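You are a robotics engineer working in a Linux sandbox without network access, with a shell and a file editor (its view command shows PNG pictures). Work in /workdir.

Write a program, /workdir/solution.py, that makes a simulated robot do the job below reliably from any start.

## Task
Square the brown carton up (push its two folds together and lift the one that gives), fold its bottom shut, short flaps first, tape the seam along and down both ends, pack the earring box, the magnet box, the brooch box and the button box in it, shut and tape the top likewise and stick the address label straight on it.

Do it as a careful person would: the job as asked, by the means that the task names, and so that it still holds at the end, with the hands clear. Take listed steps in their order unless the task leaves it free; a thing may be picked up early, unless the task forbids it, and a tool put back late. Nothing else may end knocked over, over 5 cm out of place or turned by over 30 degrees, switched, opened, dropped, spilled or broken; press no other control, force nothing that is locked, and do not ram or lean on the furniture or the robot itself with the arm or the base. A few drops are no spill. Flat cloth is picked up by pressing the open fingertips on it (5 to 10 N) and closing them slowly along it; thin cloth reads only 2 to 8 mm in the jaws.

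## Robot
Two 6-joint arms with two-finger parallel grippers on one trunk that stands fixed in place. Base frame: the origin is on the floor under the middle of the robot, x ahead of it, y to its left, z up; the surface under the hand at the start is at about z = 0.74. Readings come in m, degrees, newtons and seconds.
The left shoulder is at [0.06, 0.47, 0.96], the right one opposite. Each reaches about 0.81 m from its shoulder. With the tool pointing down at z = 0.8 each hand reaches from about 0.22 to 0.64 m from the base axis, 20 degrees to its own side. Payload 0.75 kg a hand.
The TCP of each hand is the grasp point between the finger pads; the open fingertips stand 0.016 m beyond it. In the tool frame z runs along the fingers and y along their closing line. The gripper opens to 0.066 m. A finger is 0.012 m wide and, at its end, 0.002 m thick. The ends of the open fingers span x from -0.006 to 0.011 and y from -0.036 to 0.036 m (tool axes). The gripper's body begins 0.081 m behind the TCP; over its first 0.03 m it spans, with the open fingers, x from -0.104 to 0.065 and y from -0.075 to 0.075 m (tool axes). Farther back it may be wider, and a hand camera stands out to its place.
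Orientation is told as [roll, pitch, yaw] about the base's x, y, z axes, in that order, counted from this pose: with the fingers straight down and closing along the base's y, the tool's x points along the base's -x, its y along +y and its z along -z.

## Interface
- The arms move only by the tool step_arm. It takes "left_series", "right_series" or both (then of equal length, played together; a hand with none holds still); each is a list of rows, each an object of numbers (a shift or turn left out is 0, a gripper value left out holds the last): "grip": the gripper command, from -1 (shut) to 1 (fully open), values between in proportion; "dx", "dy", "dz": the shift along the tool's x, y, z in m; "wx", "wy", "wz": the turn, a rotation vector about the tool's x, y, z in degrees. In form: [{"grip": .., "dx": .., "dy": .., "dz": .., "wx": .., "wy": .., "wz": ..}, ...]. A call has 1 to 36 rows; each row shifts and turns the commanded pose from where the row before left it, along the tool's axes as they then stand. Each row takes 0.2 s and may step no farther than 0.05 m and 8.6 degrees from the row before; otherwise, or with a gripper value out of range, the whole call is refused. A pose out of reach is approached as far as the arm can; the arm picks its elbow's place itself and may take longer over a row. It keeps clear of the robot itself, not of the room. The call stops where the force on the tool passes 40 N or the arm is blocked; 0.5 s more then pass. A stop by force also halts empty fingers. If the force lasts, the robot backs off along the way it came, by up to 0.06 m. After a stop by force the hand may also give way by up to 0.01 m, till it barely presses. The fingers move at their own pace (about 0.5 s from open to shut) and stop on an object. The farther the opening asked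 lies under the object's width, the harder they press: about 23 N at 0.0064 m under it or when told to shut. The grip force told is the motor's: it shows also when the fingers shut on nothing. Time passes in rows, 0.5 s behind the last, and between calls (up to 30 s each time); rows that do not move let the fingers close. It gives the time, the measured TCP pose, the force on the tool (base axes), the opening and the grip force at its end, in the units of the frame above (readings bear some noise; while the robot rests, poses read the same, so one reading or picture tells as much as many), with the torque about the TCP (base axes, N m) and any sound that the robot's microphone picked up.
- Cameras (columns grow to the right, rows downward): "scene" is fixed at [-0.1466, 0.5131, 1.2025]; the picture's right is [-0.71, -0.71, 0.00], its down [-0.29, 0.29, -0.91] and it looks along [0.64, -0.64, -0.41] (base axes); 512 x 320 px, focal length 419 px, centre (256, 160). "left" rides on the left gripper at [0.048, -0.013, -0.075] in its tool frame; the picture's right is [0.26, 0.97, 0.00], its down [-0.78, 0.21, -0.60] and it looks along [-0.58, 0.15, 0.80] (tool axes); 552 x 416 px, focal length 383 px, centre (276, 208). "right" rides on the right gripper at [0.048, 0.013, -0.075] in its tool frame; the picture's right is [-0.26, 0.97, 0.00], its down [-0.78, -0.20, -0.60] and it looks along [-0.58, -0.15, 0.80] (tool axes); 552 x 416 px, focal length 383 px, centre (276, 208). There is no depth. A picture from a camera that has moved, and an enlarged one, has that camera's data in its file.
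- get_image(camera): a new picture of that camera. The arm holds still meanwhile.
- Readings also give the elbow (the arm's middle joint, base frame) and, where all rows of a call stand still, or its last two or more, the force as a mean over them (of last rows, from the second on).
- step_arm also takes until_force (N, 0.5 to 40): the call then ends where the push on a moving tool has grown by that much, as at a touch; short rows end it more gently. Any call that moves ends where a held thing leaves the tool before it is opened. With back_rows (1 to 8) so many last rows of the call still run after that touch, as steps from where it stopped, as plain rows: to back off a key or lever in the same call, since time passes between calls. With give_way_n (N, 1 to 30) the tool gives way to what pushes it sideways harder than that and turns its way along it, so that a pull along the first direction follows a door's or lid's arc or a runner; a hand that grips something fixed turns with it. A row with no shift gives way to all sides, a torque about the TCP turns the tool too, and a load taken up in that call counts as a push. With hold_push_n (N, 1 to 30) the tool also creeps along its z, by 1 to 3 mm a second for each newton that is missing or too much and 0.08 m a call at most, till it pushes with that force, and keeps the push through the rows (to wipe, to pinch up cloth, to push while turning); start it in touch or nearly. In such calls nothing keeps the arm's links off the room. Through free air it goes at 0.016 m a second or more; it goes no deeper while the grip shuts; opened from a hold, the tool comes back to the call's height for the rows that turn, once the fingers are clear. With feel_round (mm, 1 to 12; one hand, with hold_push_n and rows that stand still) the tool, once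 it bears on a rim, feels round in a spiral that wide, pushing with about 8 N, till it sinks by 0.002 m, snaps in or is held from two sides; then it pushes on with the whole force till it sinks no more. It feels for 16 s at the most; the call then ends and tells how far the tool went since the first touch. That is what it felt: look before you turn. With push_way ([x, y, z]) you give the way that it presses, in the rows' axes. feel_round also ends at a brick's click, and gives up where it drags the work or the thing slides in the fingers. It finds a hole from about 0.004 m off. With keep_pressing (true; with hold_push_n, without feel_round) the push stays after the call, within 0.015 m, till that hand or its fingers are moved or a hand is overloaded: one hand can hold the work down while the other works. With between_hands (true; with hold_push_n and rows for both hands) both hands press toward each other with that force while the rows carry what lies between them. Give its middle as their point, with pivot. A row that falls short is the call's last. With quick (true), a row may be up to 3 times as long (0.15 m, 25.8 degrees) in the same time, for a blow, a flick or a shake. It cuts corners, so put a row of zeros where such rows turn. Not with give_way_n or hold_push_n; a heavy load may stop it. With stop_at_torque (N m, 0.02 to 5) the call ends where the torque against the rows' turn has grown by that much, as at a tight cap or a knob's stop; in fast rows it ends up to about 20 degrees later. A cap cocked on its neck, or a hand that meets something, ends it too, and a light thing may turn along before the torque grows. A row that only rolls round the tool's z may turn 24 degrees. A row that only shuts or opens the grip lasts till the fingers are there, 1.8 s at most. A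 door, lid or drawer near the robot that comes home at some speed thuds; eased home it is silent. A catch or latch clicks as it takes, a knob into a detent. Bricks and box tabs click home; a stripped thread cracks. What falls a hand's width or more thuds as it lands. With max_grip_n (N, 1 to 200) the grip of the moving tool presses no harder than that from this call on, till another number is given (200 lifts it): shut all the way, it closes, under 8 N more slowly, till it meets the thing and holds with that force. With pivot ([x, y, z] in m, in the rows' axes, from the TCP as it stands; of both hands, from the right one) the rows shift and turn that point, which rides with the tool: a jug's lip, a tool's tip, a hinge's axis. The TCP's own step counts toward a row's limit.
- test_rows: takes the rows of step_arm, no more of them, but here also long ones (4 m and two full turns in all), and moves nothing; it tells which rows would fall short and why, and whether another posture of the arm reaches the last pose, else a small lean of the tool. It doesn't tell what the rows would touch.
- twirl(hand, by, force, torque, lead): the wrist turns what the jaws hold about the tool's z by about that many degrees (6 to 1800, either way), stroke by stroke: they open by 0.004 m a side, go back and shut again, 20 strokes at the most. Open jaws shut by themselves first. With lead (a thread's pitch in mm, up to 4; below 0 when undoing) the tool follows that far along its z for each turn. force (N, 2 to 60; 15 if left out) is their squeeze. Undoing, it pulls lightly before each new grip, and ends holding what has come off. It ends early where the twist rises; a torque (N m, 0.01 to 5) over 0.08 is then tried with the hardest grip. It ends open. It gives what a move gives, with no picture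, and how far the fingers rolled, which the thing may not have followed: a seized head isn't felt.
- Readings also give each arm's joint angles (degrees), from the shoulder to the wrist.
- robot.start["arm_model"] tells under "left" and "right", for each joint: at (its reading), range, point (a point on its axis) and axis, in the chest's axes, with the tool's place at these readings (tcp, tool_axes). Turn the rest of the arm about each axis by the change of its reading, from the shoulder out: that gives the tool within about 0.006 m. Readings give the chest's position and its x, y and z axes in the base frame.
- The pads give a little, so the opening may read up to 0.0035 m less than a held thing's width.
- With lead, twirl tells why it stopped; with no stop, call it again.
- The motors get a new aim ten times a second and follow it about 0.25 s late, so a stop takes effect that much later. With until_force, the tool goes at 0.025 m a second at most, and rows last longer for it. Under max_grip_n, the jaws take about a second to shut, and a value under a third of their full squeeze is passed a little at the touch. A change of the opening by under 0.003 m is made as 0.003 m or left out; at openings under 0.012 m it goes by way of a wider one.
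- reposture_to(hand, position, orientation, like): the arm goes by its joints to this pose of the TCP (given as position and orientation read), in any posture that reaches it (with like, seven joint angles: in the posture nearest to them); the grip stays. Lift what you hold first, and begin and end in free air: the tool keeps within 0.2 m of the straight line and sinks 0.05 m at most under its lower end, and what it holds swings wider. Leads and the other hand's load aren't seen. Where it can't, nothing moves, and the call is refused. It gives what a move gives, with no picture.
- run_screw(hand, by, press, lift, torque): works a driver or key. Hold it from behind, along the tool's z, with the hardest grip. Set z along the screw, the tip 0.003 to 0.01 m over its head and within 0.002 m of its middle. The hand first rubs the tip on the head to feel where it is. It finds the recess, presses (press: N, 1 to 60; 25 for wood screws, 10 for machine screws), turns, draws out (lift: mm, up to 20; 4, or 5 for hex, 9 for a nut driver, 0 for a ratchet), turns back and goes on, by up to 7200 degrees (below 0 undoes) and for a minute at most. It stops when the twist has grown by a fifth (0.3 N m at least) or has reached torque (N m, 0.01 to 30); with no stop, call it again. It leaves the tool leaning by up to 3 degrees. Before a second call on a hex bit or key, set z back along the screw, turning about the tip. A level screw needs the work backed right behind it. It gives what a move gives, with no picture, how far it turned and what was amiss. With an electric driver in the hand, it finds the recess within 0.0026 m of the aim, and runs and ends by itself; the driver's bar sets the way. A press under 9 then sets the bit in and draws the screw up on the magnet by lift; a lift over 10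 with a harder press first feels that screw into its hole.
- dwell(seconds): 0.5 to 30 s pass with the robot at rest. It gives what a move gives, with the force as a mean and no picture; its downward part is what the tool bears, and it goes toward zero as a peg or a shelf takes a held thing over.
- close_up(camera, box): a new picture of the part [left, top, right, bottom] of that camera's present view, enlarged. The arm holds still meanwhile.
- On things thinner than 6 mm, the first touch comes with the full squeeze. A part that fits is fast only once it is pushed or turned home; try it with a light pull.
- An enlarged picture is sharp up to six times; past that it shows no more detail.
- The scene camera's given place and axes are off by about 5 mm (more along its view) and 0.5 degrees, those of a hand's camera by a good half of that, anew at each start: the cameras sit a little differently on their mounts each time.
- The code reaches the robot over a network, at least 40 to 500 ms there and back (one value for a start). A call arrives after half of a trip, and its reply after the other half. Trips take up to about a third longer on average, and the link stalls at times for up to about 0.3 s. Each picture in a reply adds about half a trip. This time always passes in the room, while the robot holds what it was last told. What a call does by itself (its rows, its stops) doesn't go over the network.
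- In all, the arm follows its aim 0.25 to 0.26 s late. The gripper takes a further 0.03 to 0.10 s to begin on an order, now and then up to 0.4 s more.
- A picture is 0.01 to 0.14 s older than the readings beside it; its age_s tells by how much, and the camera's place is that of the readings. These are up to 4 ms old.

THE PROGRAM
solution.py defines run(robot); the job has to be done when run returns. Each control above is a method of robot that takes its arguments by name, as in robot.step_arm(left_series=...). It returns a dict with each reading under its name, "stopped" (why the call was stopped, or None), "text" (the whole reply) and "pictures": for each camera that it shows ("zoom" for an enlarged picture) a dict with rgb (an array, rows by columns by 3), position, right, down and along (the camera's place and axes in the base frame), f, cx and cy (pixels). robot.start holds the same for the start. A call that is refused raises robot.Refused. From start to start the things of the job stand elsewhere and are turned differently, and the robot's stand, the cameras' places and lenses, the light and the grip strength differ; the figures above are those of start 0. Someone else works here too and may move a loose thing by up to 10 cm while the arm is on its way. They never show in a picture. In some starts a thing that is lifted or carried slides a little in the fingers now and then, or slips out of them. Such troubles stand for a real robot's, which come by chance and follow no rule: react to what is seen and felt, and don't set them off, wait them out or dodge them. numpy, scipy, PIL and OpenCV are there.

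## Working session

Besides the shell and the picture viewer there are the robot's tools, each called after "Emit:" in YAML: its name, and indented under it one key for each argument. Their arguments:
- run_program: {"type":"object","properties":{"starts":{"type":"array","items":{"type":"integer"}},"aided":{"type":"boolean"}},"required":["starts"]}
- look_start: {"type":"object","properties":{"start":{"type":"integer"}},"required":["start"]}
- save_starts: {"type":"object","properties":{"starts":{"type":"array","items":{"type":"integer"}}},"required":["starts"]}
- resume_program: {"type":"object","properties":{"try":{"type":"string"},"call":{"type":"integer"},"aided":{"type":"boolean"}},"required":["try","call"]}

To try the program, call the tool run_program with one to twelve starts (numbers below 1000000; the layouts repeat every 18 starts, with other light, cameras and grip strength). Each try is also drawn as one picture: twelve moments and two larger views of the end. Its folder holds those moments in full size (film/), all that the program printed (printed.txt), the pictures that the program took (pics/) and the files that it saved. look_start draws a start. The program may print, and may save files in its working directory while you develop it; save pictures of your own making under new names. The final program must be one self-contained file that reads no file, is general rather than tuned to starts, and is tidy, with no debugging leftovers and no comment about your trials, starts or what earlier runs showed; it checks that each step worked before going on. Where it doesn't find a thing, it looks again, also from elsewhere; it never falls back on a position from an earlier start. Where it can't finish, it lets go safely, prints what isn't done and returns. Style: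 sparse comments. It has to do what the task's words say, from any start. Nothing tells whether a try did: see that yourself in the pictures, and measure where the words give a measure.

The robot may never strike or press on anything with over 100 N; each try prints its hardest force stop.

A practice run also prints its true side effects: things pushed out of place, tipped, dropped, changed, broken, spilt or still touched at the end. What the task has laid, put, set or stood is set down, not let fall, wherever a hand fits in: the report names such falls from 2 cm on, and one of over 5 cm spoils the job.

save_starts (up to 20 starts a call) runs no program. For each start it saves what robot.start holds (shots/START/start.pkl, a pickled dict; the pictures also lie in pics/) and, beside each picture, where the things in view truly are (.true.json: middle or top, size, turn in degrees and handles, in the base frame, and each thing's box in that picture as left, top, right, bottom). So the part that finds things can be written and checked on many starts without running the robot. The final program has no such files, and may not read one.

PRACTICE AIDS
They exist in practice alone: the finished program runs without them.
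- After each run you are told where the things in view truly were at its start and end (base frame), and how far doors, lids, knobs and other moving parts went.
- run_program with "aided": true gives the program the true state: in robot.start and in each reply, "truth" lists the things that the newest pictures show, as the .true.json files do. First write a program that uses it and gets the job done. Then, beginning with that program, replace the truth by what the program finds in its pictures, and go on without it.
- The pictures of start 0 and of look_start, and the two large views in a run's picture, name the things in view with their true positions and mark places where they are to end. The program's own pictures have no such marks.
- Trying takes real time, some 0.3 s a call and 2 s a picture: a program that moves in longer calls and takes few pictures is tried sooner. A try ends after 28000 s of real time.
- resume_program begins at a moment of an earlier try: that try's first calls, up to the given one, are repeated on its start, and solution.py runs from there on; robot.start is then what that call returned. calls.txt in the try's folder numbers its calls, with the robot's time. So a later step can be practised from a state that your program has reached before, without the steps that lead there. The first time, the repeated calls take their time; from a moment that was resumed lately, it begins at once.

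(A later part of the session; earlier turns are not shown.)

Emit:
run_program:
  starts: [101,103,97,98,99,100,102,104,105,110,111]

```text
start 101: the program ran to its end; ended at 1556 s after 777 calls; force stops 0; side effects: none; picture: runs/096_start101/film.png
truly, at the start (base frame, m): earring box middle [0.338, 0.158, 0.753], turned -170.0 degrees; brown carton inside top [0.368, -0.058, 0.818], turned -79.0 degrees; magnet box middle [0.457, 0.178, 0.755], turned 155.0 degrees; brooch box middle [0.365, 0.278, 0.752], turned -105.0 degrees; button box middle [0.512, 0.394, 0.754], turned -104.0 degrees; address label middle [0.595, 0.212, 0.815], turned -69.0 degrees; brown carton left bottom flap middle [0.322, -0.036, 0.748], turned to 0.0 degrees (shut 90.0, open 0.0); brown carton front bottom flap middle [0.324, -0.066, 0.742], turned to 0.0 degrees (shut 90.0, open 0.0); brown carton back bottom flap middle [0.351, -0.213, 0.751], turned to 0.0 degrees (shut 90.0, open 0.0); brown carton left wall middle [0.404, -0.021, 0.748], turned to 2.0 degrees (shut 90.0, open 0.0); brown carton back wall middle [0.436, -0.198, 0.751], turned to 178.0 degrees (shut 90.0, open 0.0); label feeder middle [0.619, 0.222, 0.777], turned -69.0 degrees; brown carton right bottom flap middle [0.361, -0.242, 0.744], turned to -0.0 degrees (shut 90.0, open 0.0); brown carton right wall middle [0.442, -0.227, 0.744], turned to 2.0 degrees (shut 90.0, open 0.0); brown carton left top flap middle [0.485, -0.005, 0.748], turned to 0.0 degrees (shut 90.0, open 0.0); brown carton front top flap middle [0.494, -0.034, 0.742], turned to 0.0 degrees (shut 90.0, open 0.0)
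truly, at the end (base frame, m): brown carton middle [0.468, -0.079, 0.79], turned -44.0 degrees; address label middle [0.394, -0.158, 0.84], turned -134.0 degrees; brown carton back top flap middle [0.39, -0.164, 0.838], turned to 90.3 degrees (shut 90.0, open 0.0); brown carton back wall middle [0.363, -0.191, 0.79], turned to 91.5 degrees (shut 90.0, open 0.0); brown carton right top flap middle [0.464, -0.183, 0.834], turned to 90.0 degrees (shut 90.0, open 0.0); brown carton right wall middle [0.492, -0.21, 0.79], turned to 88.5 degrees (shut 90.0, open 0.0); red tape gun middle [0.495, -0.416, 0.769], turned -14.0 degrees; brown carton left top flap middle [0.367, -0.087, 0.834], turned to 90.0 degrees (shut 90.0, open 0.0); brown carton front top flap middle [0.441, -0.106, 0.838], turned to 90.2 degrees (shut 90.0, open 0.0); toadstool stem middle [0.394, 0.566, 0.768], turned -90.0 degrees; corner log middle [0.346, 0.61, 0.779], turned -90.0 degrees; corner log middle [0.394, 0.61, 0.779], turned -90.0 degrees; brown carton left wall middle [0.339, -0.061, 0.79], turned to 88.5 degrees (shut 90.0, open 0.0); toadstool cap middle [0.51, 0.525, 0.749], turned 90.0 degrees; corner log middle [0.394, 0.654, 0.779], turned -90.0 degrees; toadstool cap middle [0.51, 0.595, 0.749], turned 90.0 degrees
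truly, parts that move: brown carton left bottom flap turns from 90 (shut) to 0 (open) degrees: 0 at the start, 0 to 147.5 on the way, 89.8 at the end; brown carton front bottom flap turns from 90 (shut) to 0 (open) degrees: 0 at the start, 0 to 90.3 on the way, 90 at the end; brown carton back bottom flap turns from 90 (shut) to 0 (open) degrees: 0 at the start, 0 to 90.3 on the way, 90 at the end; brown carton left wall turns from 90 (shut) to 0 (open) degrees: 2 at the start, 2 to 135 on the way, 88.5 at the end; brown carton back wall turns from 90 (shut) to 0 (open) degrees: 178 at the start, 45 to 178 on the way, 91.5 at the end; brown carton right bottom flap turns from 90 (shut) to 0 (open) degrees: -0 at the start, -0.2 to 146.6 on the way, 89.8 at the end; brown carton right wall turns from 90 (shut) to 0 (open) degrees: 2 at the start, 2 to 135 on the way, 88.5 at the end; brown carton left top flap turns from 90 (shut) to 0 (open) degrees: 0 at the start, 0 to 146.6 on the way, 90 at the end
The carton is packed, taped and labelled.

start 103: the program ran to its end; ended at 1757 s after 759 calls; force stops 0; side effects: none; picture: runs/096_start103/film.png
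truly, at the start (base frame, m): brown carton middle [0.43, -0.111, 0.742], turned -90.0 degrees; earring box middle [0.453, 0.294, 0.753], turned 125.0 degrees; brown carton inside top [0.388, -0.111, 0.818], turned -90.0 degrees; magnet box middle [0.326, 0.18, 0.755], turned -27.0 degrees; brooch box middle [0.451, 0.141, 0.752], turned -177.0 degrees; button box middle [0.336, 0.277, 0.754], turned 90.0 degrees; address label middle [0.57, 0.144, 0.815], turned -90.0 degrees; brown carton left bottom flap middle [0.348, -0.081, 0.748], turned to 0.0 degrees (shut 90.0, open 0.0); brown carton front bottom flap middle [0.344, -0.111, 0.742], turned to 0.0 degrees (shut 90.0, open 0.0); brown carton left wall middle [0.43, -0.081, 0.748], turned to 2.0 degrees (shut 90.0, open 0.0); brown carton left top flap middle [0.512, -0.081, 0.748], turned to 0.0 degrees (shut 90.0, open 0.0); brown carton back bottom flap middle [0.344, -0.261, 0.751], turned to 0.0 degrees (shut 90.0, open 0.0); brown carton front top flap middle [0.516, -0.111, 0.742], turned to 0.0 degrees (shut 90.0, open 0.0); brown carton back wall middle [0.43, -0.261, 0.751], turned to 178.0 degrees (shut 90.0, open 0.0); brown carton right bottom flap middle [0.348, -0.291, 0.744], turned to -0.0 degrees (shut 90.0, open 0.0); brown carton right wall middle [0.43, -0.291, 0.744], turned to 2.0 degrees (shut 90.0, open 0.0)
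truly, at the end (base frame, m): brown carton middle [0.448, -0.078, 0.79], turned -43.0 degrees; address label middle [0.372, -0.159, 0.84], turned -133.0 degrees; brown carton back top flap middle [0.371, -0.164, 0.838], turned to 90.3 degrees (shut 90.0, open 0.0); brown carton back wall middle [0.345, -0.192, 0.79], turned to 90.5 degrees (shut 90.0, open 0.0); brown carton right top flap middle [0.447, -0.182, 0.834], turned to 90.0 degrees (shut 90.0, open 0.0); brown carton right wall middle [0.475, -0.208, 0.79], turned to 89.5 degrees (shut 90.0, open 0.0); brown carton left top flap middle [0.346, -0.089, 0.834], turned to 90.0 degrees (shut 90.0, open 0.0); brown carton front top flap middle [0.422, -0.107, 0.838], turned to 90.2 degrees (shut 90.0, open 0.0); toadstool cap middle [0.51, 0.425, 0.749], turned 90.0 degrees; red tape gun middle [0.465, -0.544, 0.769], turned 11.0 degrees; brown carton left wall middle [0.318, -0.063, 0.79], turned to 89.5 degrees (shut 90.0, open 0.0); toadstool cap middle [0.51, 0.495, 0.749], turned 90.0 degrees; chimney pot middle [0.5, 0.595, 0.752], turned 90.0 degrees; cat figure middle [0.56, 0.55, 0.766], turned -96.0 degrees
truly, parts that move: brown carton left bottom flap turns from 90 (shut) to 0 (open) degrees: 0 at the start, 0 to 143.8 on the way, 89.7 at the end; brown carton front bottom flap turns from 90 (shut) to 0 (open) degrees: 0 at the start, 0 to 90.4 on the way, 90 at the end; brown carton left wall turns from 90 (shut) to 0 (open) degrees: 2 at the start, 2 to 135 on the way, 89.5 at the end; brown carton left top flap turns from 90 (shut) to 0 (open) degrees: 0 at the start, 0 to 141.6 on the way, 90 at the end; brown carton back bottom flap turns from 90 (shut) to 0 (open) degrees: 0 at the start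, 0 to 90.4 on the way, 90 at the end; brown carton front top flap turns from 90 (shut) to 0 (open) degrees: 0 at the start, -70.4 to 90.3 on the way, 90.2 at the end; brown carton back wall turns from 90 (shut) to 0 (open) degrees: 178 at the start, 45 to 178 on the way, 90.5 at the end; brown carton right bottom flap turns from 90 (shut) to 0 (open) degrees: -0 at the start, -0 to 151.8 on the way, 89.9 at the end
The carton is packed, taped and labelled.

start 97: the program ran to its end; ended at 1678 s after 848 calls; force stops 0; side effects: none; picture: runs/096_start97/film.png
truly, at the start (base frame, m): brown carton middle [0.424, -0.137, 0.742], turned -92.0 degrees; earring box middle [0.3, 0.025, 0.753], turned -105.0 degrees; brown carton inside top [0.382, -0.136, 0.818], turned -92.0 degrees; magnet box middle [0.302, 0.204, 0.755], turned 148.0 degrees; brooch box middle [0.407, 0.068, 0.752], turned -104.0 degrees; button box middle [0.398, 0.2, 0.754], turned 75.0 degrees; address label middle [0.581, 0.086, 0.815], turned -86.0 degrees; brown carton left bottom flap middle [0.343, -0.104, 0.748], turned to 0.0 degrees (shut 90.0, open 0.0); brown carton front bottom flap middle [0.338, -0.134, 0.742], turned to 0.0 degrees (shut 90.0, open 0.0); brown carton back bottom flap middle [0.332, -0.284, 0.751], turned to 0.0 degrees (shut 90.0, open 0.0); brown carton left wall middle [0.425, -0.107, 0.748], turned to 2.0 degrees (shut 90.0, open 0.0); brown carton back wall middle [0.419, -0.287, 0.751], turned to 178.0 degrees (shut 90.0, open 0.0); brown carton right bottom flap middle [0.335, -0.314, 0.744], turned to -0.0 degrees (shut 90.0, open 0.0); brown carton right wall middle [0.417, -0.318, 0.744], turned to 2.0 degrees (shut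 90.0, open 0.0); brown carton left top flap middle [0.507, -0.11, 0.748], turned to 0.0 degrees (shut 90.0, open 0.0); brown carton front top flap middle [0.51, -0.14, 0.742], turned to 0.0 degrees (shut 90.0, open 0.0)
truly, at the end (base frame, m): brown carton middle [0.47, -0.079, 0.79], turned -42.0 degrees; address label middle [0.396, -0.159, 0.84], turned -132.0 degrees; toadstool stem middle [0.344, 0.466, 0.768], turned -90.0 degrees; brown carton back top flap middle [0.393, -0.165, 0.838], turned to 90.3 degrees (shut 90.0, open 0.0); corner log middle [0.296, 0.51, 0.779], turned -90.0 degrees; corner log middle [0.344, 0.51, 0.779], turned -90.0 degrees; brown carton back wall middle [0.367, -0.193, 0.79], turned to 90.1 degrees (shut 90.0, open 0.0); brown carton right top flap middle [0.47, -0.182, 0.834], turned to 90.0 degrees (shut 90.0, open 0.0); red tape gun middle [0.429, -0.509, 0.769], turned 15.0 degrees; toadstool cap middle [0.46, 0.425, 0.749], turned 90.0 degrees; brown carton left top flap middle [0.368, -0.09, 0.834], turned to 90.0 degrees (shut 90.0, open 0.0); brown carton right wall middle [0.498, -0.208, 0.79], turned to 89.9 degrees (shut 90.0, open 0.0); brown carton front top flap middle [0.445, -0.107, 0.838], turned to 90.2 degrees (shut 90.0, open 0.0); toadstool cap middle [0.46, 0.495, 0.749], turned 90.0 degrees; brown carton left wall middle [0.339, -0.065, 0.79], turned to 89.9 degrees (shut 90.0, open 0.0); cat figure middle [0.51, 0.55, 0.766], turned -96.0 degrees
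truly, parts that move: brown carton left bottom flap turns from 90 (shut) to 0 (open) degrees: 0 at the start, 0 to 146.1 on the way, 89.8 at the end; brown carton front bottom flap turns from 90 (shut) to 0 (open) degrees: 0 at the start, -0.1 to 90.3 on the way, 90 at the end; brown carton back bottom flap turns from 90 (shut) to 0 (open) degrees: 0 at the start, 0 to 90.3 on the way, 90 at the end; brown carton left wall turns from 90 (shut) to 0 (open) degrees: 2 at the start, 2 to 135 on the way, 89.9 at the end; brown carton back wall turns from 90 (shut) to 0 (open) degrees: 178 at the start, 45 to 178 on the way, 90.1 at the end; brown carton right bottom flap turns from 90 (shut) to 0 (open) degrees: -0 at the start, -0 to 151 on the way, 89.7 at the end; brown carton right wall turns from 90 (shut) to 0 (open) degrees: 2 at the start, 2 to 135 on the way, 89.9 at the end; brown carton left top flap turns from 90 (shut) to 0 (open) degrees: 0 at the start, 0 to 145.2 on the way, 90 at the end
The carton is packed, taped and labelled.

start 98: the program ran to its end; ended at 1562 s after 766 calls; force stops 0; side effects: none; picture: runs/096_start98/film.png
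truly, at the start (base frame, m): brown carton middle [0.451, -0.196, 0.742], turned -100.0 degrees; earring box middle [0.292, 0.025, 0.753], turned 2.0 degrees; brown carton inside top [0.41, -0.189, 0.818], turned -100.0 degrees; magnet box middle [0.402, 0.117, 0.755], turned 74.0 degrees; brooch box middle [0.369, 0.248, 0.752], turned -7.0 degrees; button box middle [0.452, 0.225, 0.754], turned -76.0 degrees; address label middle [0.57, 0.094, 0.815], turned -90.0 degrees; brown carton left bottom flap middle [0.375, -0.152, 0.748], turned to 0.0 degrees (shut 90.0, open 0.0); brown carton front bottom flap middle [0.366, -0.181, 0.742], turned to 0.0 degrees (shut 90.0, open 0.0); brown carton left wall middle [0.456, -0.166, 0.748], turned to 2.0 degrees (shut 90.0, open 0.0); brown carton back bottom flap middle [0.34, -0.329, 0.751], turned to 0.0 degrees (shut 90.0, open 0.0); brown carton left top flap middle [0.537, -0.18, 0.748], turned to 0.0 degrees (shut 90.0, open 0.0); brown carton back wall middle [0.425, -0.343, 0.751], turned to 178.0 degrees (shut 90.0, open 0.0); brown carton front top flap middle [0.536, -0.21, 0.742], turned to 0.0 degrees (shut 90.0, open 0.0); brown carton back top flap middle [0.511, -0.358, 0.751], turned to 0.0 degrees (shut 90.0, open 0.0); label feeder middle [0.596, 0.094, 0.777], turned -90.0 degrees
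truly, at the end (base frame, m): brown carton middle [0.458, -0.077, 0.79], turned -43.0 degrees; address label middle [0.383, -0.157, 0.84], turned -133.0 degrees; brown carton back top flap middle [0.381, -0.164, 0.838], turned to 90.3 degrees (shut 90.0, open 0.0); brown carton back wall middle [0.355, -0.191, 0.79], turned to 90.8 degrees (shut 90.0, open 0.0); brown carton right top flap middle [0.457, -0.182, 0.834], turned to 90.0 degrees (shut 90.0, open 0.0); brown carton right wall middle [0.485, -0.207, 0.79], turned to 89.2 degrees (shut 90.0, open 0.0); brown carton left top flap middle [0.357, -0.087, 0.834], turned to 90.0 degrees (shut 90.0, open 0.0); brown carton front top flap middle [0.432, -0.105, 0.838], turned to 90.2 degrees (shut 90.0, open 0.0); toadstool cap middle [0.51, 0.375, 0.749], turned 90.0 degrees; brown carton left wall middle [0.328, -0.062, 0.79], turned to 89.2 degrees (shut 90.0, open 0.0); red tape gun middle [0.465, -0.591, 0.769], turned 11.0 degrees
truly, parts that move: brown carton left bottom flap turns from 90 (shut) to 0 (open) degrees: 0 at the start, 0 to 151.6 on the way, 89.7 at the end; brown carton front bottom flap turns from 90 (shut) to 0 (open) degrees: 0 at the start, 0 to 90.4 on the way, 90 at the end; brown carton left wall turns from 90 (shut) to 0 (open) degrees: 2 at the start, 2 to 135 on the way, 89.2 at the end; brown carton back bottom flap turns from 90 (shut) to 0 (open) degrees: 0 at the start, 0 to 90.4 on the way, 90 at the end; brown carton left top flap turns from 90 (shut) to 0 (open) degrees: 0 at the start, 0 to 147.3 on the way, 90 at the end; brown carton back wall turns from 90 (shut) to 0 (open) degrees: 178 at the start, 45 to 178 on the way, 90.8 at the end; brown carton front top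 flap turns from 90 (shut) to 0 (open) degrees: 0 at the start, -72.9 to 90.3 on the way, 90.2 at the end; brown carton back top flap turns from 90 (shut) to 0 (open) degrees: 0 at the start, -70 to 90.4 on the way, 90.3 at the end
The carton is packed, taped and labelled.

start 99: the program ran to its end; ended at 1969 s after 971 calls; force stops 0; side effects: none; picture: runs/096_start99/film.png
truly, at the start (base frame, m): brown carton middle [0.357, -0.239, 0.742], turned -67.0 degrees; earring box middle [0.388, -0.003, 0.753], turned 129.0 degrees; brown carton inside top [0.318, -0.255, 0.818], turned -67.0 degrees; magnet box middle [0.467, 0.093, 0.755], turned 174.0 degrees; brooch box middle [0.432, 0.183, 0.752], turned -158.0 degrees; button box middle [0.331, 0.109, 0.754], turned 22.0 degrees; address label middle [0.587, 0.109, 0.815], turned -109.0 degrees; brown carton left wall middle [0.346, -0.211, 0.748], turned to 2.0 degrees (shut 90.0, open 0.0); brown carton left top flap middle [0.422, -0.179, 0.748], turned to 0.0 degrees (shut 90.0, open 0.0); brown carton left bottom flap middle [0.27, -0.243, 0.748], turned to 0.0 degrees (shut 90.0, open 0.0); brown carton front top flap middle [0.437, -0.205, 0.742], turned to 0.0 degrees (shut 90.0, open 0.0); brown carton front bottom flap middle [0.278, -0.272, 0.742], turned to 0.0 degrees (shut 90.0, open 0.0); brown carton back wall middle [0.415, -0.377, 0.751], turned to 178.0 degrees (shut 90.0, open 0.0); brown carton back top flap middle [0.495, -0.343, 0.751], turned to 0.0 degrees (shut 90.0, open 0.0); brown carton back bottom flap middle [0.336, -0.41, 0.751], turned to 0.0 degrees (shut 90.0, open 0.0); brown carton right bottom flap middle [0.351, -0.436, 0.744], turned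 to -0.0 degrees (shut 90.0, open 0.0)
truly, at the end (base frame, m): brown carton middle [0.446, -0.072, 0.79], turned -38.0 degrees; address label middle [0.379, -0.159, 0.84], turned -128.0 degrees; corner log middle [0.346, 0.46, 0.779], turned -90.0 degrees; toadstool stem middle [0.346, 0.416, 0.768], turned -90.0 degrees; corner log middle [0.394, 0.46, 0.779], turned -90.0 degrees; toadstool stem middle [0.394, 0.416, 0.768], turned -90.0 degrees; brown carton back top flap middle [0.377, -0.164, 0.838], turned to 90.3 degrees (shut 90.0, open 0.0); corner log middle [0.346, 0.504, 0.779], turned -90.0 degrees; brown carton back wall middle [0.353, -0.194, 0.79], turned to 91.0 degrees (shut 90.0, open 0.0); corner log middle [0.394, 0.504, 0.779], turned -90.0 degrees; brown carton right top flap middle [0.453, -0.175, 0.834], turned to 90.0 degrees (shut 90.0, open 0.0); brown carton left top flap middle [0.346, -0.09, 0.834], turned to 90.0 degrees (shut 90.0, open 0.0); brown carton right wall middle [0.484, -0.199, 0.79], turned to 89.0 degrees (shut 90.0, open 0.0); brown carton front top flap middle [0.422, -0.102, 0.838], turned to 90.2 degrees (shut 90.0, open 0.0); toadstool cap middle [0.51, 0.375, 0.749], turned 90.0 degrees; toadstool cap middle [0.51, 0.445, 0.749], turned 90.0 degrees
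truly, parts that move: brown carton left wall turns from 90 (shut) to 0 (open) degrees: 2 at the start, 2 to 135 on the way, 89 at the end; brown carton left top flap turns from 90 (shut) to 0 (open) degrees: 0 at the start, 0 to 144.9 on the way, 90 at the end; brown carton left bottom flap turns from 90 (shut) to 0 (open) degrees: 0 at the start, 0 to 150.6 on the way, 89.8 at the end; brown carton front top flap turns from 90 (shut) to 0 (open) degrees: 0 at the start, -71.1 to 90.3 on the way, 90.2 at the end; brown carton front bottom flap turns from 90 (shut) to 0 (open) degrees: 0 at the start, 0 to 90.3 on the way, 90 at the end; brown carton back wall turns from 90 (shut) to 0 (open) degrees: 178 at the start, 45 to 178 on the way, 91 at the end; brown carton back top flap turns from 90 (shut) to 0 (open) degrees: 0 at the start, -76.1 to 90.4 on the way, 90.3 at the end; brown carton back bottom flap turns from 90 (shut) to 0 (open) degrees: 0 at the start, 0 to 90.3 on the way, 90 at the end
Trouble in seal: a move stopped short: stopped in row 6 (right hand): the held thing left the tool; the commanded pose is now the measured one
The carton is packed, taped and labelled.

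start 100: the program ran to its end; ended at 1843 s after 799 calls; force stops 0; side effects: none; picture: runs/096_start100/film.png
truly, at the start (base frame, m): brown carton middle [0.399, -0.156, 0.742], turned -89.0 degrees; earring box middle [0.544, 0.218, 0.753], turned -89.0 degrees; brown carton inside top [0.357, -0.157, 0.818], turned -89.0 degrees; magnet box middle [0.528, 0.126, 0.755], turned -165.0 degrees; brooch box middle [0.593, -0.025, 0.752], turned 81.0 degrees; button box middle [0.39, 0.041, 0.754], turned -48.0 degrees; address label middle [0.642, 0.103, 0.815], turned -71.0 degrees; brown carton left bottom flap middle [0.316, -0.128, 0.748], turned to 0.0 degrees (shut 90.0, open 0.0); toadstool stem middle [0.444, 0.416, 0.768], turned -90.0 degrees; brown carton front bottom flap middle [0.313, -0.158, 0.742], turned to 0.0 degrees (shut 90.0, open 0.0); brown carton left wall middle [0.398, -0.126, 0.748], turned to 2.0 degrees (shut 90.0, open 0.0); label feeder middle [0.667, 0.111, 0.777], turned -71.0 degrees; brown carton back bottom flap middle [0.316, -0.308, 0.751], turned to 0.0 degrees (shut 90.0, open 0.0); toadstool cap middle [0.56, 0.375, 0.749], turned 90.0 degrees; corner log middle [0.444, 0.46, 0.779], turned -90.0 degrees; brown carton back wall middle [0.402, -0.306, 0.751], turned to 178.0 degrees (shut 90.0, open 0.0)
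truly, at the end (base frame, m): brown carton middle [0.466, -0.078, 0.79], turned -42.0 degrees; address label middle [0.394, -0.163, 0.84], turned -131.0 degrees; brown carton back top flap middle [0.39, -0.165, 0.838], turned to 90.3 degrees (shut 90.0, open 0.0); brown carton back wall middle [0.364, -0.193, 0.79], turned to 90.2 degrees (shut 90.0, open 0.0); toadstool stem middle [0.444, 0.416, 0.768], turned -90.0 degrees; corner log middle [0.444, 0.46, 0.779], turned -90.0 degrees; brown carton right top flap middle [0.467, -0.181, 0.834], turned to 90.0 degrees (shut 90.0, open 0.0); brown carton left top flap middle [0.364, -0.09, 0.834], turned to 90.0 degrees (shut 90.0, open 0.0); brown carton right wall middle [0.495, -0.207, 0.79], turned to 89.8 degrees (shut 90.0, open 0.0); brown carton front top flap middle [0.441, -0.107, 0.838], turned to 90.2 degrees (shut 90.0, open 0.0); red tape gun middle [0.498, -0.523, 0.769], turned 0.0 degrees; brown carton left wall middle [0.335, -0.065, 0.79], turned to 89.8 degrees (shut 90.0, open 0.0); toadstool cap middle [0.56, 0.375, 0.749], turned 90.0 degrees; brown carton front bottom flap middle [0.441, -0.107, 0.742], turned to 90.0 degrees (shut 90.0, open 0.0)
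truly, parts that move: brown carton left bottom flap turns from 90 (shut) to 0 (open) degrees: 0 at the start, 0 to 150.8 on the way, 89.7 at the end; brown carton front bottom flap turns from 90 (shut) to 0 (open) degrees: 0 at the start, 0 to 90.3 on the way, 90 at the end; brown carton left wall turns from 90 (shut) to 0 (open) degrees: 2 at the start, 2 to 135 on the way, 89.8 at the end; brown carton back bottom flap turns from 90 (shut) to 0 (open) degrees: 0 at the start, 0 to 90.4 on the way, 90 at the end; brown carton back wall turns from 90 (shut) to 0 (open) degrees: 178 at the start, 45 to 178 on the way, 90.2 at the end; brown carton left top flap turns from 90 (shut) to 0 (open) degrees: 0 at the start, 0 to 149.4 on the way, 90 at the end; brown carton front top flap turns from 90 (shut) to 0 (open) degrees: 0 at the start, -68 to 90.5 on the way, 90.2 at the end; brown carton back top flap turns from 90 (shut) to 0 (open) degrees: 0 at the start, -69.7 to 90.5 on the way, 90.3 at the end
The carton is packed, taped and labelled.

start 102: the program ran to its end; ended at 1966 s after 785 calls; force stops 0; side effects: none; picture: runs/096_start102/film.png
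truly, at the start (base frame, m): brown carton middle [0.374, -0.123, 0.742], turned -82.0 degrees; earring box middle [0.315, 0.07, 0.753], turned -178.0 degrees; brown carton inside top [0.333, -0.129, 0.818], turned -82.0 degrees; magnet box middle [0.425, 0.1, 0.755], turned -18.0 degrees; brooch box middle [0.524, 0.059, 0.752], turned -79.0 degrees; button box middle [0.386, 0.204, 0.754], turned -86.0 degrees; address label middle [0.551, 0.201, 0.815], turned -105.0 degrees; brown carton left wall middle [0.37, -0.093, 0.748], turned to 2.0 degrees (shut 90.0, open 0.0); brown carton back wall middle [0.394, -0.272, 0.751], turned to 178.0 degrees (shut 90.0, open 0.0); brown carton front bottom flap middle [0.289, -0.135, 0.742], turned to 0.0 degrees (shut 90.0, open 0.0); brown carton left bottom flap middle [0.289, -0.104, 0.748], turned to 0.0 degrees (shut 90.0, open 0.0); brown carton back bottom flap middle [0.309, -0.283, 0.751], turned to 0.0 degrees (shut 90.0, open 0.0); brown carton left top flap middle [0.452, -0.082, 0.748], turned to 0.0 degrees (shut 90.0, open 0.0); brown carton front top flap middle [0.46, -0.112, 0.742], turned to 0.0 degrees (shut 90.0, open 0.0); brown carton back top flap middle [0.48, -0.26, 0.751], turned to 0.0 degrees (shut 90.0, open 0.0); label feeder middle [0.577, 0.194, 0.777], turned -105.0 degrees
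truly, at the end (base frame, m): brown carton middle [0.459, -0.087, 0.79], turned -42.0 degrees; address label middle [0.388, -0.17, 0.84], turned -132.0 degrees; brown carton back top flap middle [0.384, -0.175, 0.838], turned to 90.3 degrees (shut 90.0, open 0.0); brown carton back wall middle [0.359, -0.204, 0.79], turned to 91.5 degrees (shut 90.0, open 0.0); brown carton right top flap middle [0.459, -0.192, 0.834], turned to 90.0 degrees (shut 90.0, open 0.0); brown carton left top flap middle [0.359, -0.099, 0.834], turned to 90.0 degrees (shut 90.0, open 0.0); brown carton right wall middle [0.488, -0.217, 0.79], turned to 88.5 degrees (shut 90.0, open 0.0); brown carton front top flap middle [0.434, -0.116, 0.838], turned to 90.2 degrees (shut 90.0, open 0.0); brown carton left wall middle [0.33, -0.074, 0.79], turned to 88.5 degrees (shut 90.0, open 0.0); red tape gun middle [0.512, -0.533, 0.769], turned 18.0 degrees; brown carton front bottom flap middle [0.434, -0.116, 0.742], turned to 90.0 degrees (shut 90.0, open 0.0); label feeder middle [0.576, 0.194, 0.777], turned -105.0 degrees
truly, parts that move: brown carton left wall turns from 90 (shut) to 0 (open) degrees: 2 at the start, 2 to 135 on the way, 88.5 at the end; brown carton back wall turns from 90 (shut) to 0 (open) degrees: 178 at the start, 45 to 178 on the way, 91.5 at the end; brown carton front bottom flap turns from 90 (shut) to 0 (open) degrees: 0 at the start, 0 to 90.3 on the way, 90 at the end; brown carton left bottom flap turns from 90 (shut) to 0 (open) degrees: 0 at the start, 0 to 149.7 on the way, 89.7 at the end; brown carton back bottom flap turns from 90 (shut) to 0 (open) degrees: 0 at the start, 0 to 90.3 on the way, 90 at the end; brown carton left top flap turns from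 90 (shut) to 0 (open) degrees: 0 at the start, 0 to 145.3 on the way, 90 at the end; brown carton front top flap turns from 90 (shut) to 0 (open) degrees: 0 at the start, -73.4 to 90.4 on the way, 90.2 at the end; brown carton back top flap turns from 90 (shut) to 0 (open) degrees: 0 at the start, -73.9 to 90.3 on the way, 90.3 at the end
The carton is packed, taped and labelled.

start 104: the program ran to its end; ended at 1647 s after 846 calls; force stops 0; side effects: none; picture: runs/096_start104/film.png
truly, at the start (base frame, m): brown carton middle [0.414, -0.161, 0.742], turned -84.0 degrees; earring box middle [0.3, 0.119, 0.753], turned 178.0 degrees; brown carton inside top [0.372, -0.165, 0.818], turned -84.0 degrees; magnet box middle [0.315, 0.235, 0.755], turned -115.0 degrees; brooch box middle [0.449, 0.022, 0.752], turned -26.0 degrees; button box middle [0.422, 0.128, 0.754], turned 142.0 degrees; address label middle [0.545, 0.095, 0.815], turned -87.0 degrees; brown carton left bottom flap middle [0.329, -0.139, 0.748], turned to 0.0 degrees (shut 90.0, open 0.0); brown carton front bottom flap middle [0.328, -0.169, 0.742], turned to 0.0 degrees (shut 90.0, open 0.0); brown carton left wall middle [0.411, -0.131, 0.748], turned to 2.0 degrees (shut 90.0, open 0.0); brown carton back bottom flap middle [0.343, -0.318, 0.751], turned to 0.0 degrees (shut 90.0, open 0.0); brown carton back wall middle [0.429, -0.31, 0.751], turned to 178.0 degrees (shut 90.0, open 0.0); brown carton right bottom flap middle [0.349, -0.348, 0.744], turned to -0.0 degrees (shut 90.0, open 0.0); brown carton left top flap middle [0.493, -0.123, 0.748], turned to 0.0 degrees (shut 90.0, open 0.0); brown carton right wall middle [0.432, -0.34, 0.744],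 turned to 2.0 degrees (shut 90.0, open 0.0); brown carton front top flap middle [0.5, -0.152, 0.742], turned to 0.0 degrees (shut 90.0, open 0.0)
truly, at the end (base frame, m): brown carton middle [0.456, -0.083, 0.79], turned -42.0 degrees; address label middle [0.383, -0.167, 0.84], turned -132.0 degrees; toadstool stem middle [0.346, 0.416, 0.768], turned -90.0 degrees; corner log middle [0.346, 0.46, 0.779], turned -90.0 degrees; toadstool stem middle [0.394, 0.416, 0.768], turned -90.0 degrees; brown carton back top flap middle [0.381, -0.17, 0.838], turned to 90.3 degrees (shut 90.0, open 0.0); corner log middle [0.346, 0.504, 0.779], turned -90.0 degrees; brown carton back wall middle [0.355, -0.199, 0.79], turned to 91.2 degrees (shut 90.0, open 0.0); brown carton right top flap middle [0.456, -0.187, 0.834], turned to 90.0 degrees (shut 90.0, open 0.0); brown carton left top flap middle [0.355, -0.094, 0.834], turned to 90.0 degrees (shut 90.0, open 0.0); red tape gun middle [0.437, -0.519, 0.769], turned 11.0 degrees; brown carton right wall middle [0.485, -0.212, 0.79], turned to 88.8 degrees (shut 90.0, open 0.0); brown carton front top flap middle [0.43, -0.111, 0.838], turned to 90.2 degrees (shut 90.0, open 0.0); toadstool cap middle [0.51, 0.375, 0.749], turned 90.0 degrees; brown carton left wall middle [0.326, -0.069, 0.79], turned to 88.8 degrees (shut 90.0, open 0.0); cat figure middle [0.559, 0.5, 0.766], turned -96.0 degrees
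truly, parts that move: brown carton left bottom flap turns from 90 (shut) to 0 (open) degrees: 0 at the start, 0 to 146.9 on the way, 89.8 at the end; brown carton front bottom flap turns from 90 (shut) to 0 (open) degrees: 0 at the start, -0.1 to 90.3 on the way, 90 at the end; brown carton left wall turns from 90 (shut) to 0 (open) degrees: 2 at the start, 2 to 135 on the way, 88.8 at the end; brown carton back bottom flap turns from 90 (shut) to 0 (open) degrees: 0 at the start, 0 to 90.4 on the way, 90 at the end; brown carton back wall turns from 90 (shut) to 0 (open) degrees: 178 at the start, 45 to 178 on the way, 91.2 at the end; brown carton right bottom flap turns from 90 (shut) to 0 (open) degrees: -0 at the start, -0 to 149.4 on the way, 89.8 at the end; brown carton left top flap turns from 90 (shut) to 0 (open) degrees: 0 at the start, 0 to 148 on the way, 90 at the end; brown carton right wall turns from 90 (shut) to 0 (open) degrees: 2 at the start, 2 to 135 on the way, 88.8 at the end
The carton is packed, taped and labelled.

start 105: the program ran to its end; ended at 1757 s after 779 calls; force stops 0; side effects: none; picture: runs/096_start105/film.png
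truly, at the start (base frame, m): brown carton middle [0.48, -0.061, 0.742], turned -90.0 degrees; earring box middle [0.337, 0.339, 0.753], turned 143.0 degrees; brown carton inside top [0.438, -0.061, 0.818], turned -90.0 degrees; magnet box middle [0.482, 0.235, 0.755], turned 79.0 degrees; brooch box middle [0.4, 0.157, 0.752], turned -179.0 degrees; button box middle [0.498, 0.111, 0.754], turned 36.0 degrees; address label middle [0.62, 0.194, 0.815], turned -90.0 degrees; brown carton front bottom flap middle [0.394, -0.061, 0.742], turned to 0.0 degrees (shut 90.0, open 0.0); brown carton left bottom flap middle [0.398, -0.031, 0.748], turned to 0.0 degrees (shut 90.0, open 0.0); brown carton back bottom flap middle [0.394, -0.211, 0.751], turned to 0.0 degrees (shut 90.0, open 0.0); brown carton right bottom flap middle [0.398, -0.241, 0.744], turned to -0.0 degrees (shut 90.0, open 0.0); brown carton left wall middle [0.48, -0.031, 0.748], turned to 2.0 degrees (shut 90.0, open 0.0); brown carton back wall middle [0.48, -0.211, 0.751], turned to 178.0 degrees (shut 90.0, open 0.0); brown carton right wall middle [0.48, -0.241, 0.744], turned to 2.0 degrees (shut 90.0, open 0.0); brown carton left top flap middle [0.562, -0.031, 0.748], turned to 0.0 degrees (shut 90.0, open 0.0); brown carton front top flap middle [0.566, -0.061, 0.742], turned to 0.0 degrees (shut 90.0, open 0.0)
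truly, at the end (base frame, m): brown carton middle [0.468, -0.084, 0.79], turned -45.0 degrees; address label middle [0.393, -0.166, 0.84], turned -134.0 degrees; brown carton back top flap middle [0.391, -0.171, 0.838], turned to 90.3 degrees (shut 90.0, open 0.0); brown carton back wall middle [0.364, -0.198, 0.79], turned to 92.5 degrees (shut 90.0, open 0.0); brown carton right top flap middle [0.464, -0.19, 0.834], turned to 90.0 degrees (shut 90.0, open 0.0); toadstool stem middle [0.396, 0.516, 0.768], turned -90.0 degrees; corner log middle [0.396, 0.56, 0.779], turned -90.0 degrees; toadstool stem middle [0.444, 0.516, 0.768], turned -90.0 degrees; brown carton right wall middle [0.492, -0.216, 0.79], turned to 87.5 degrees (shut 90.0, open 0.0); brown carton left top flap middle [0.368, -0.092, 0.834], turned to 90.0 degrees (shut 90.0, open 0.0); corner log middle [0.444, 0.56, 0.779], turned -90.0 degrees; brown carton front top flap middle [0.441, -0.111, 0.838], turned to 90.2 degrees (shut 90.0, open 0.0); corner log middle [0.396, 0.604, 0.779], turned -90.0 degrees; red tape gun middle [0.514, -0.493, 0.769], turned 10.0 degrees; corner log middle [0.444, 0.604, 0.779], turned -90.0 degrees; brown carton left wall middle [0.34, -0.066, 0.79], turned to 87.5 degrees (shut 90.0, open 0.0)
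truly, parts that move: brown carton front bottom flap turns from 90 (shut) to 0 (open) degrees: 0 at the start, -0.1 to 90.3 on the way, 90.1 at the end; brown carton left bottom flap turns from 90 (shut) to 0 (open) degrees: 0 at the start, 0 to 152.1 on the way, 89.8 at the end; brown carton back bottom flap turns from 90 (shut) to 0 (open) degrees: 0 at the start, 0 to 90.4 on the way, 90 at the end; brown carton right bottom flap turns from 90 (shut) to 0 (open) degrees: -0 at the start, -0 to 151.4 on the way, 89.8 at the end; brown carton left wall turns from 90 (shut) to 0 (open) degrees: 2 at the start, 2 to 135 on the way, 87.5 at the end; brown carton back wall turns from 90 (shut) to 0 (open) degrees: 178 at the start, 45 to 178 on the way, 92.5 at the end; brown carton right wall turns from 90 (shut) to 0 (open) degrees: 2 at the start, 2 to 135 on the way, 87.5 at the end; brown carton left top flap turns from 90 (shut) to 0 (open) degrees: 0 at the start, 0 to 149.8 on the way, 90 at the end
The carton is packed, taped and labelled.

start 110: the program ran to its end; ended at 1681 s after 824 calls; force stops 0; side effects: none; picture: runs/096_start110/film.png
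truly, at the start (base frame, m): brown carton middle [0.43, -0.161, 0.742], turned -90.0 degrees; earring box middle [0.305, 0.08, 0.753], turned -69.0 degrees; brown carton inside top [0.388, -0.161, 0.818], turned -90.0 degrees; magnet box middle [0.344, 0.245, 0.755], turned -152.0 degrees; brooch box middle [0.425, 0.039, 0.752], turned -92.0 degrees; button box middle [0.462, 0.209, 0.754], turned 41.0 degrees; address label middle [0.57, 0.094, 0.815], turned -90.0 degrees; label feeder middle [0.596, 0.094, 0.777], turned -90.0 degrees; brown carton left bottom flap middle [0.348, -0.131, 0.748], turned to 0.0 degrees (shut 90.0, open 0.0); brown carton front bottom flap middle [0.344, -0.161, 0.742], turned to 0.0 degrees (shut 90.0, open 0.0); brown carton left wall middle [0.43, -0.131, 0.748], turned to 2.0 degrees (shut 90.0, open 0.0); brown carton back bottom flap middle [0.344, -0.311, 0.751], turned to 0.0 degrees (shut 90.0, open 0.0); toadstool cap middle [0.51, 0.375, 0.749], turned 90.0 degrees; brown carton left top flap middle [0.512, -0.131, 0.748], turned to 0.0 degrees (shut 90.0, open 0.0); toadstool stem middle [0.394, 0.416, 0.768], turned -90.0 degrees; toadstool stem middle [0.346, 0.416, 0.768], turned -90.0 degrees
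truly, at the end (base frame, m): brown carton middle [0.464, -0.079, 0.79], turned -43.0 degrees; address label middle [0.388, -0.158, 0.84], turned -134.0 degrees; brown carton back top flap middle [0.385, -0.163, 0.838], turned to 90.3 degrees (shut 90.0, open 0.0); brown carton back wall middle [0.359, -0.19, 0.79], turned to 90.2 degrees (shut 90.0, open 0.0); brown carton right top flap middle [0.461, -0.182, 0.834], turned to 90.0 degrees (shut 90.0, open 0.0); brown carton right wall middle [0.489, -0.208, 0.79], turned to 89.8 degrees (shut 90.0, open 0.0); brown carton left top flap middle [0.362, -0.087, 0.834], turned to 90.0 degrees (shut 90.0, open 0.0); brown carton front top flap middle [0.438, -0.106, 0.838], turned to 90.2 degrees (shut 90.0, open 0.0); toadstool cap middle [0.51, 0.375, 0.749], turned 90.0 degrees; brown carton left wall middle [0.334, -0.061, 0.79], turned to 89.8 degrees (shut 90.0, open 0.0); red tape gun middle [0.463, -0.59, 0.769], turned 11.0 degrees; cat figure middle [0.559, 0.5, 0.766], turned -96.0 degrees
truly, parts that move: brown carton left bottom flap turns from 90 (shut) to 0 (open) degrees: 0 at the start, 0 to 148.6 on the way, 89.7 at the end; brown carton front bottom flap turns from 90 (shut) to 0 (open) degrees: 0 at the start, 0 to 90.4 on the way, 90 at the end; brown carton left wall turns from 90 (shut) to 0 (open) degrees: 2 at the start, 2 to 135 on the way, 89.8 at the end; brown carton back bottom flap turns from 90 (shut) to 0 (open) degrees: 0 at the start, 0 to 90.4 on the way, 90 at the end; brown carton left top flap turns from 90 (shut) to 0 (open) degrees: 0 at the start, 0 to 143.6 on the way, 90 at the end; brown carton back wall turns from 90 (shut) to 0 (open) degrees: 178 at the start, 45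 to 178 on the way, 90.2 at the end; brown carton front top flap turns from 90 (shut) to 0 (open) degrees: 0 at the start, -72.7 to 90.3 on the way, 90.2 at the end; brown carton right bottom flap turns from 90 (shut) to 0 (open) degrees: -0 at the start, -0 to 146.3 on the way, 89.7 at the end
Trouble in seal: a move stopped short: stopped in row 7 (right hand): the held thing left the tool; the commanded pose is now the measured one
The carton is packed, taped and labelled.

start 111: the program ran to its end; ended at 1658 s after 826 calls; force stops 0; side effects: none; picture: runs/096_start111/film.png
truly, at the start (base frame, m): brown carton middle [0.477, -0.15, 0.742], turned -105.0 degrees; earring box middle [0.54, 0.028, 0.753], turned 124.0 degrees; brown carton inside top [0.436, -0.139, 0.818], turned -105.0 degrees; magnet box middle [0.351, 0.196, 0.755], turned 19.0 degrees; brooch box middle [0.382, 0.037, 0.752], turned 137.0 degrees; button box middle [0.485, 0.216, 0.754], turned 89.0 degrees; address label middle [0.607, 0.178, 0.815], turned -100.0 degrees; brown carton back bottom flap middle [0.354, -0.272, 0.751], turned to 0.0 degrees (shut 90.0, open 0.0); brown carton front bottom flap middle [0.394, -0.127, 0.742], turned to 0.0 degrees (shut 90.0, open 0.0); brown carton left bottom flap middle [0.405, -0.099, 0.748], turned to 0.0 degrees (shut 90.0, open 0.0); brown carton back wall middle [0.438, -0.295, 0.751], turned to 178.0 degrees (shut 90.0, open 0.0); brown carton right bottom flap middle [0.35, -0.302, 0.744], turned to -0.0 degrees (shut 90.0, open 0.0); brown carton left wall middle [0.485, -0.121, 0.748], turned to 2.0 degrees (shut 90.0, open 0.0); brown carton back top flap middle [0.521, -0.317, 0.751], turned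 to 0.0 degrees (shut 90.0, open 0.0); brown carton front top flap middle [0.56, -0.172, 0.742], turned to 0.0 degrees (shut 90.0, open 0.0); brown carton left top flap middle [0.564, -0.142, 0.748], turned to 0.0 degrees (shut 90.0, open 0.0)
truly, at the end (base frame, m): brown carton middle [0.469, -0.084, 0.79], turned -45.0 degrees; address label middle [0.39, -0.16, 0.84], turned -135.0 degrees; brown carton back top flap middle [0.389, -0.167, 0.838], turned to 90.3 degrees (shut 90.0, open 0.0); brown carton back wall middle [0.362, -0.194, 0.79], turned to 90.9 degrees (shut 90.0, open 0.0); brown carton right top flap middle [0.464, -0.188, 0.834], turned to 90.0 degrees (shut 90.0, open 0.0); brown carton right wall middle [0.491, -0.214, 0.79], turned to 89.1 degrees (shut 90.0, open 0.0); brown carton left top flap middle [0.367, -0.09, 0.834], turned to 90.0 degrees (shut 90.0, open 0.0); brown carton front top flap middle [0.442, -0.111, 0.838], turned to 90.2 degrees (shut 90.0, open 0.0); brown carton left wall middle [0.34, -0.063, 0.79], turned to 89.1 degrees (shut 90.0, open 0.0); toadstool cap middle [0.56, 0.425, 0.749], turned 90.0 degrees; red tape gun middle [0.513, -0.557, 0.769], turned 8.0 degrees
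truly, parts that move: brown carton back bottom flap turns from 90 (shut) to 0 (open) degrees: 0 at the start, 0 to 90.4 on the way, 90 at the end; brown carton front bottom flap turns from 90 (shut) to 0 (open) degrees: 0 at the start, 0 to 90.4 on the way, 90 at the end; brown carton left bottom flap turns from 90 (shut) to 0 (open) degrees: 0 at the start, 0 to 149.8 on the way, 89.7 at the end; brown carton back wall turns from 90 (shut) to 0 (open) degrees: 178 at the start, 45 to 178 on the way, 90.9 at the end; brown carton right bottom flap turns from 90 (shut) to 0 (open) degrees: -0 at the start, -0 to 148.9 on the way, 89.7 at the end; brown carton left wall turns from 90 (shut) to 0 (open) degrees: 2 at the start, 2 to 135 on the way, 89.1 at the end; brown carton back top flap turns from 90 (shut) to 0 (open) degrees: 0 at the start, -71.6 to 90.3 on the way, 90.3 at the end; brown carton front top flap turns from 90 (shut) to 0 (open) degrees: 0 at the start, -72.9 to 90.4 on the way, 90.2 at the end
Trouble in seal: the tape does not cover the seam
The carton is packed, taped and labelled.
```

```bash
cd /workdir; cmp solution.py runs/096_start111/solution.py && cmp solution.py tmp/sol_096.py && echo "solution.py is the tried version"; dev/check 096 101 103 97 98 99 100; cp tmp/m.png tmp/check_a.png; dev/check 096 102 104 105 110 111; cp tmp/m.png tmp/check_b.png
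```

```text
solution.py is the tried version
```

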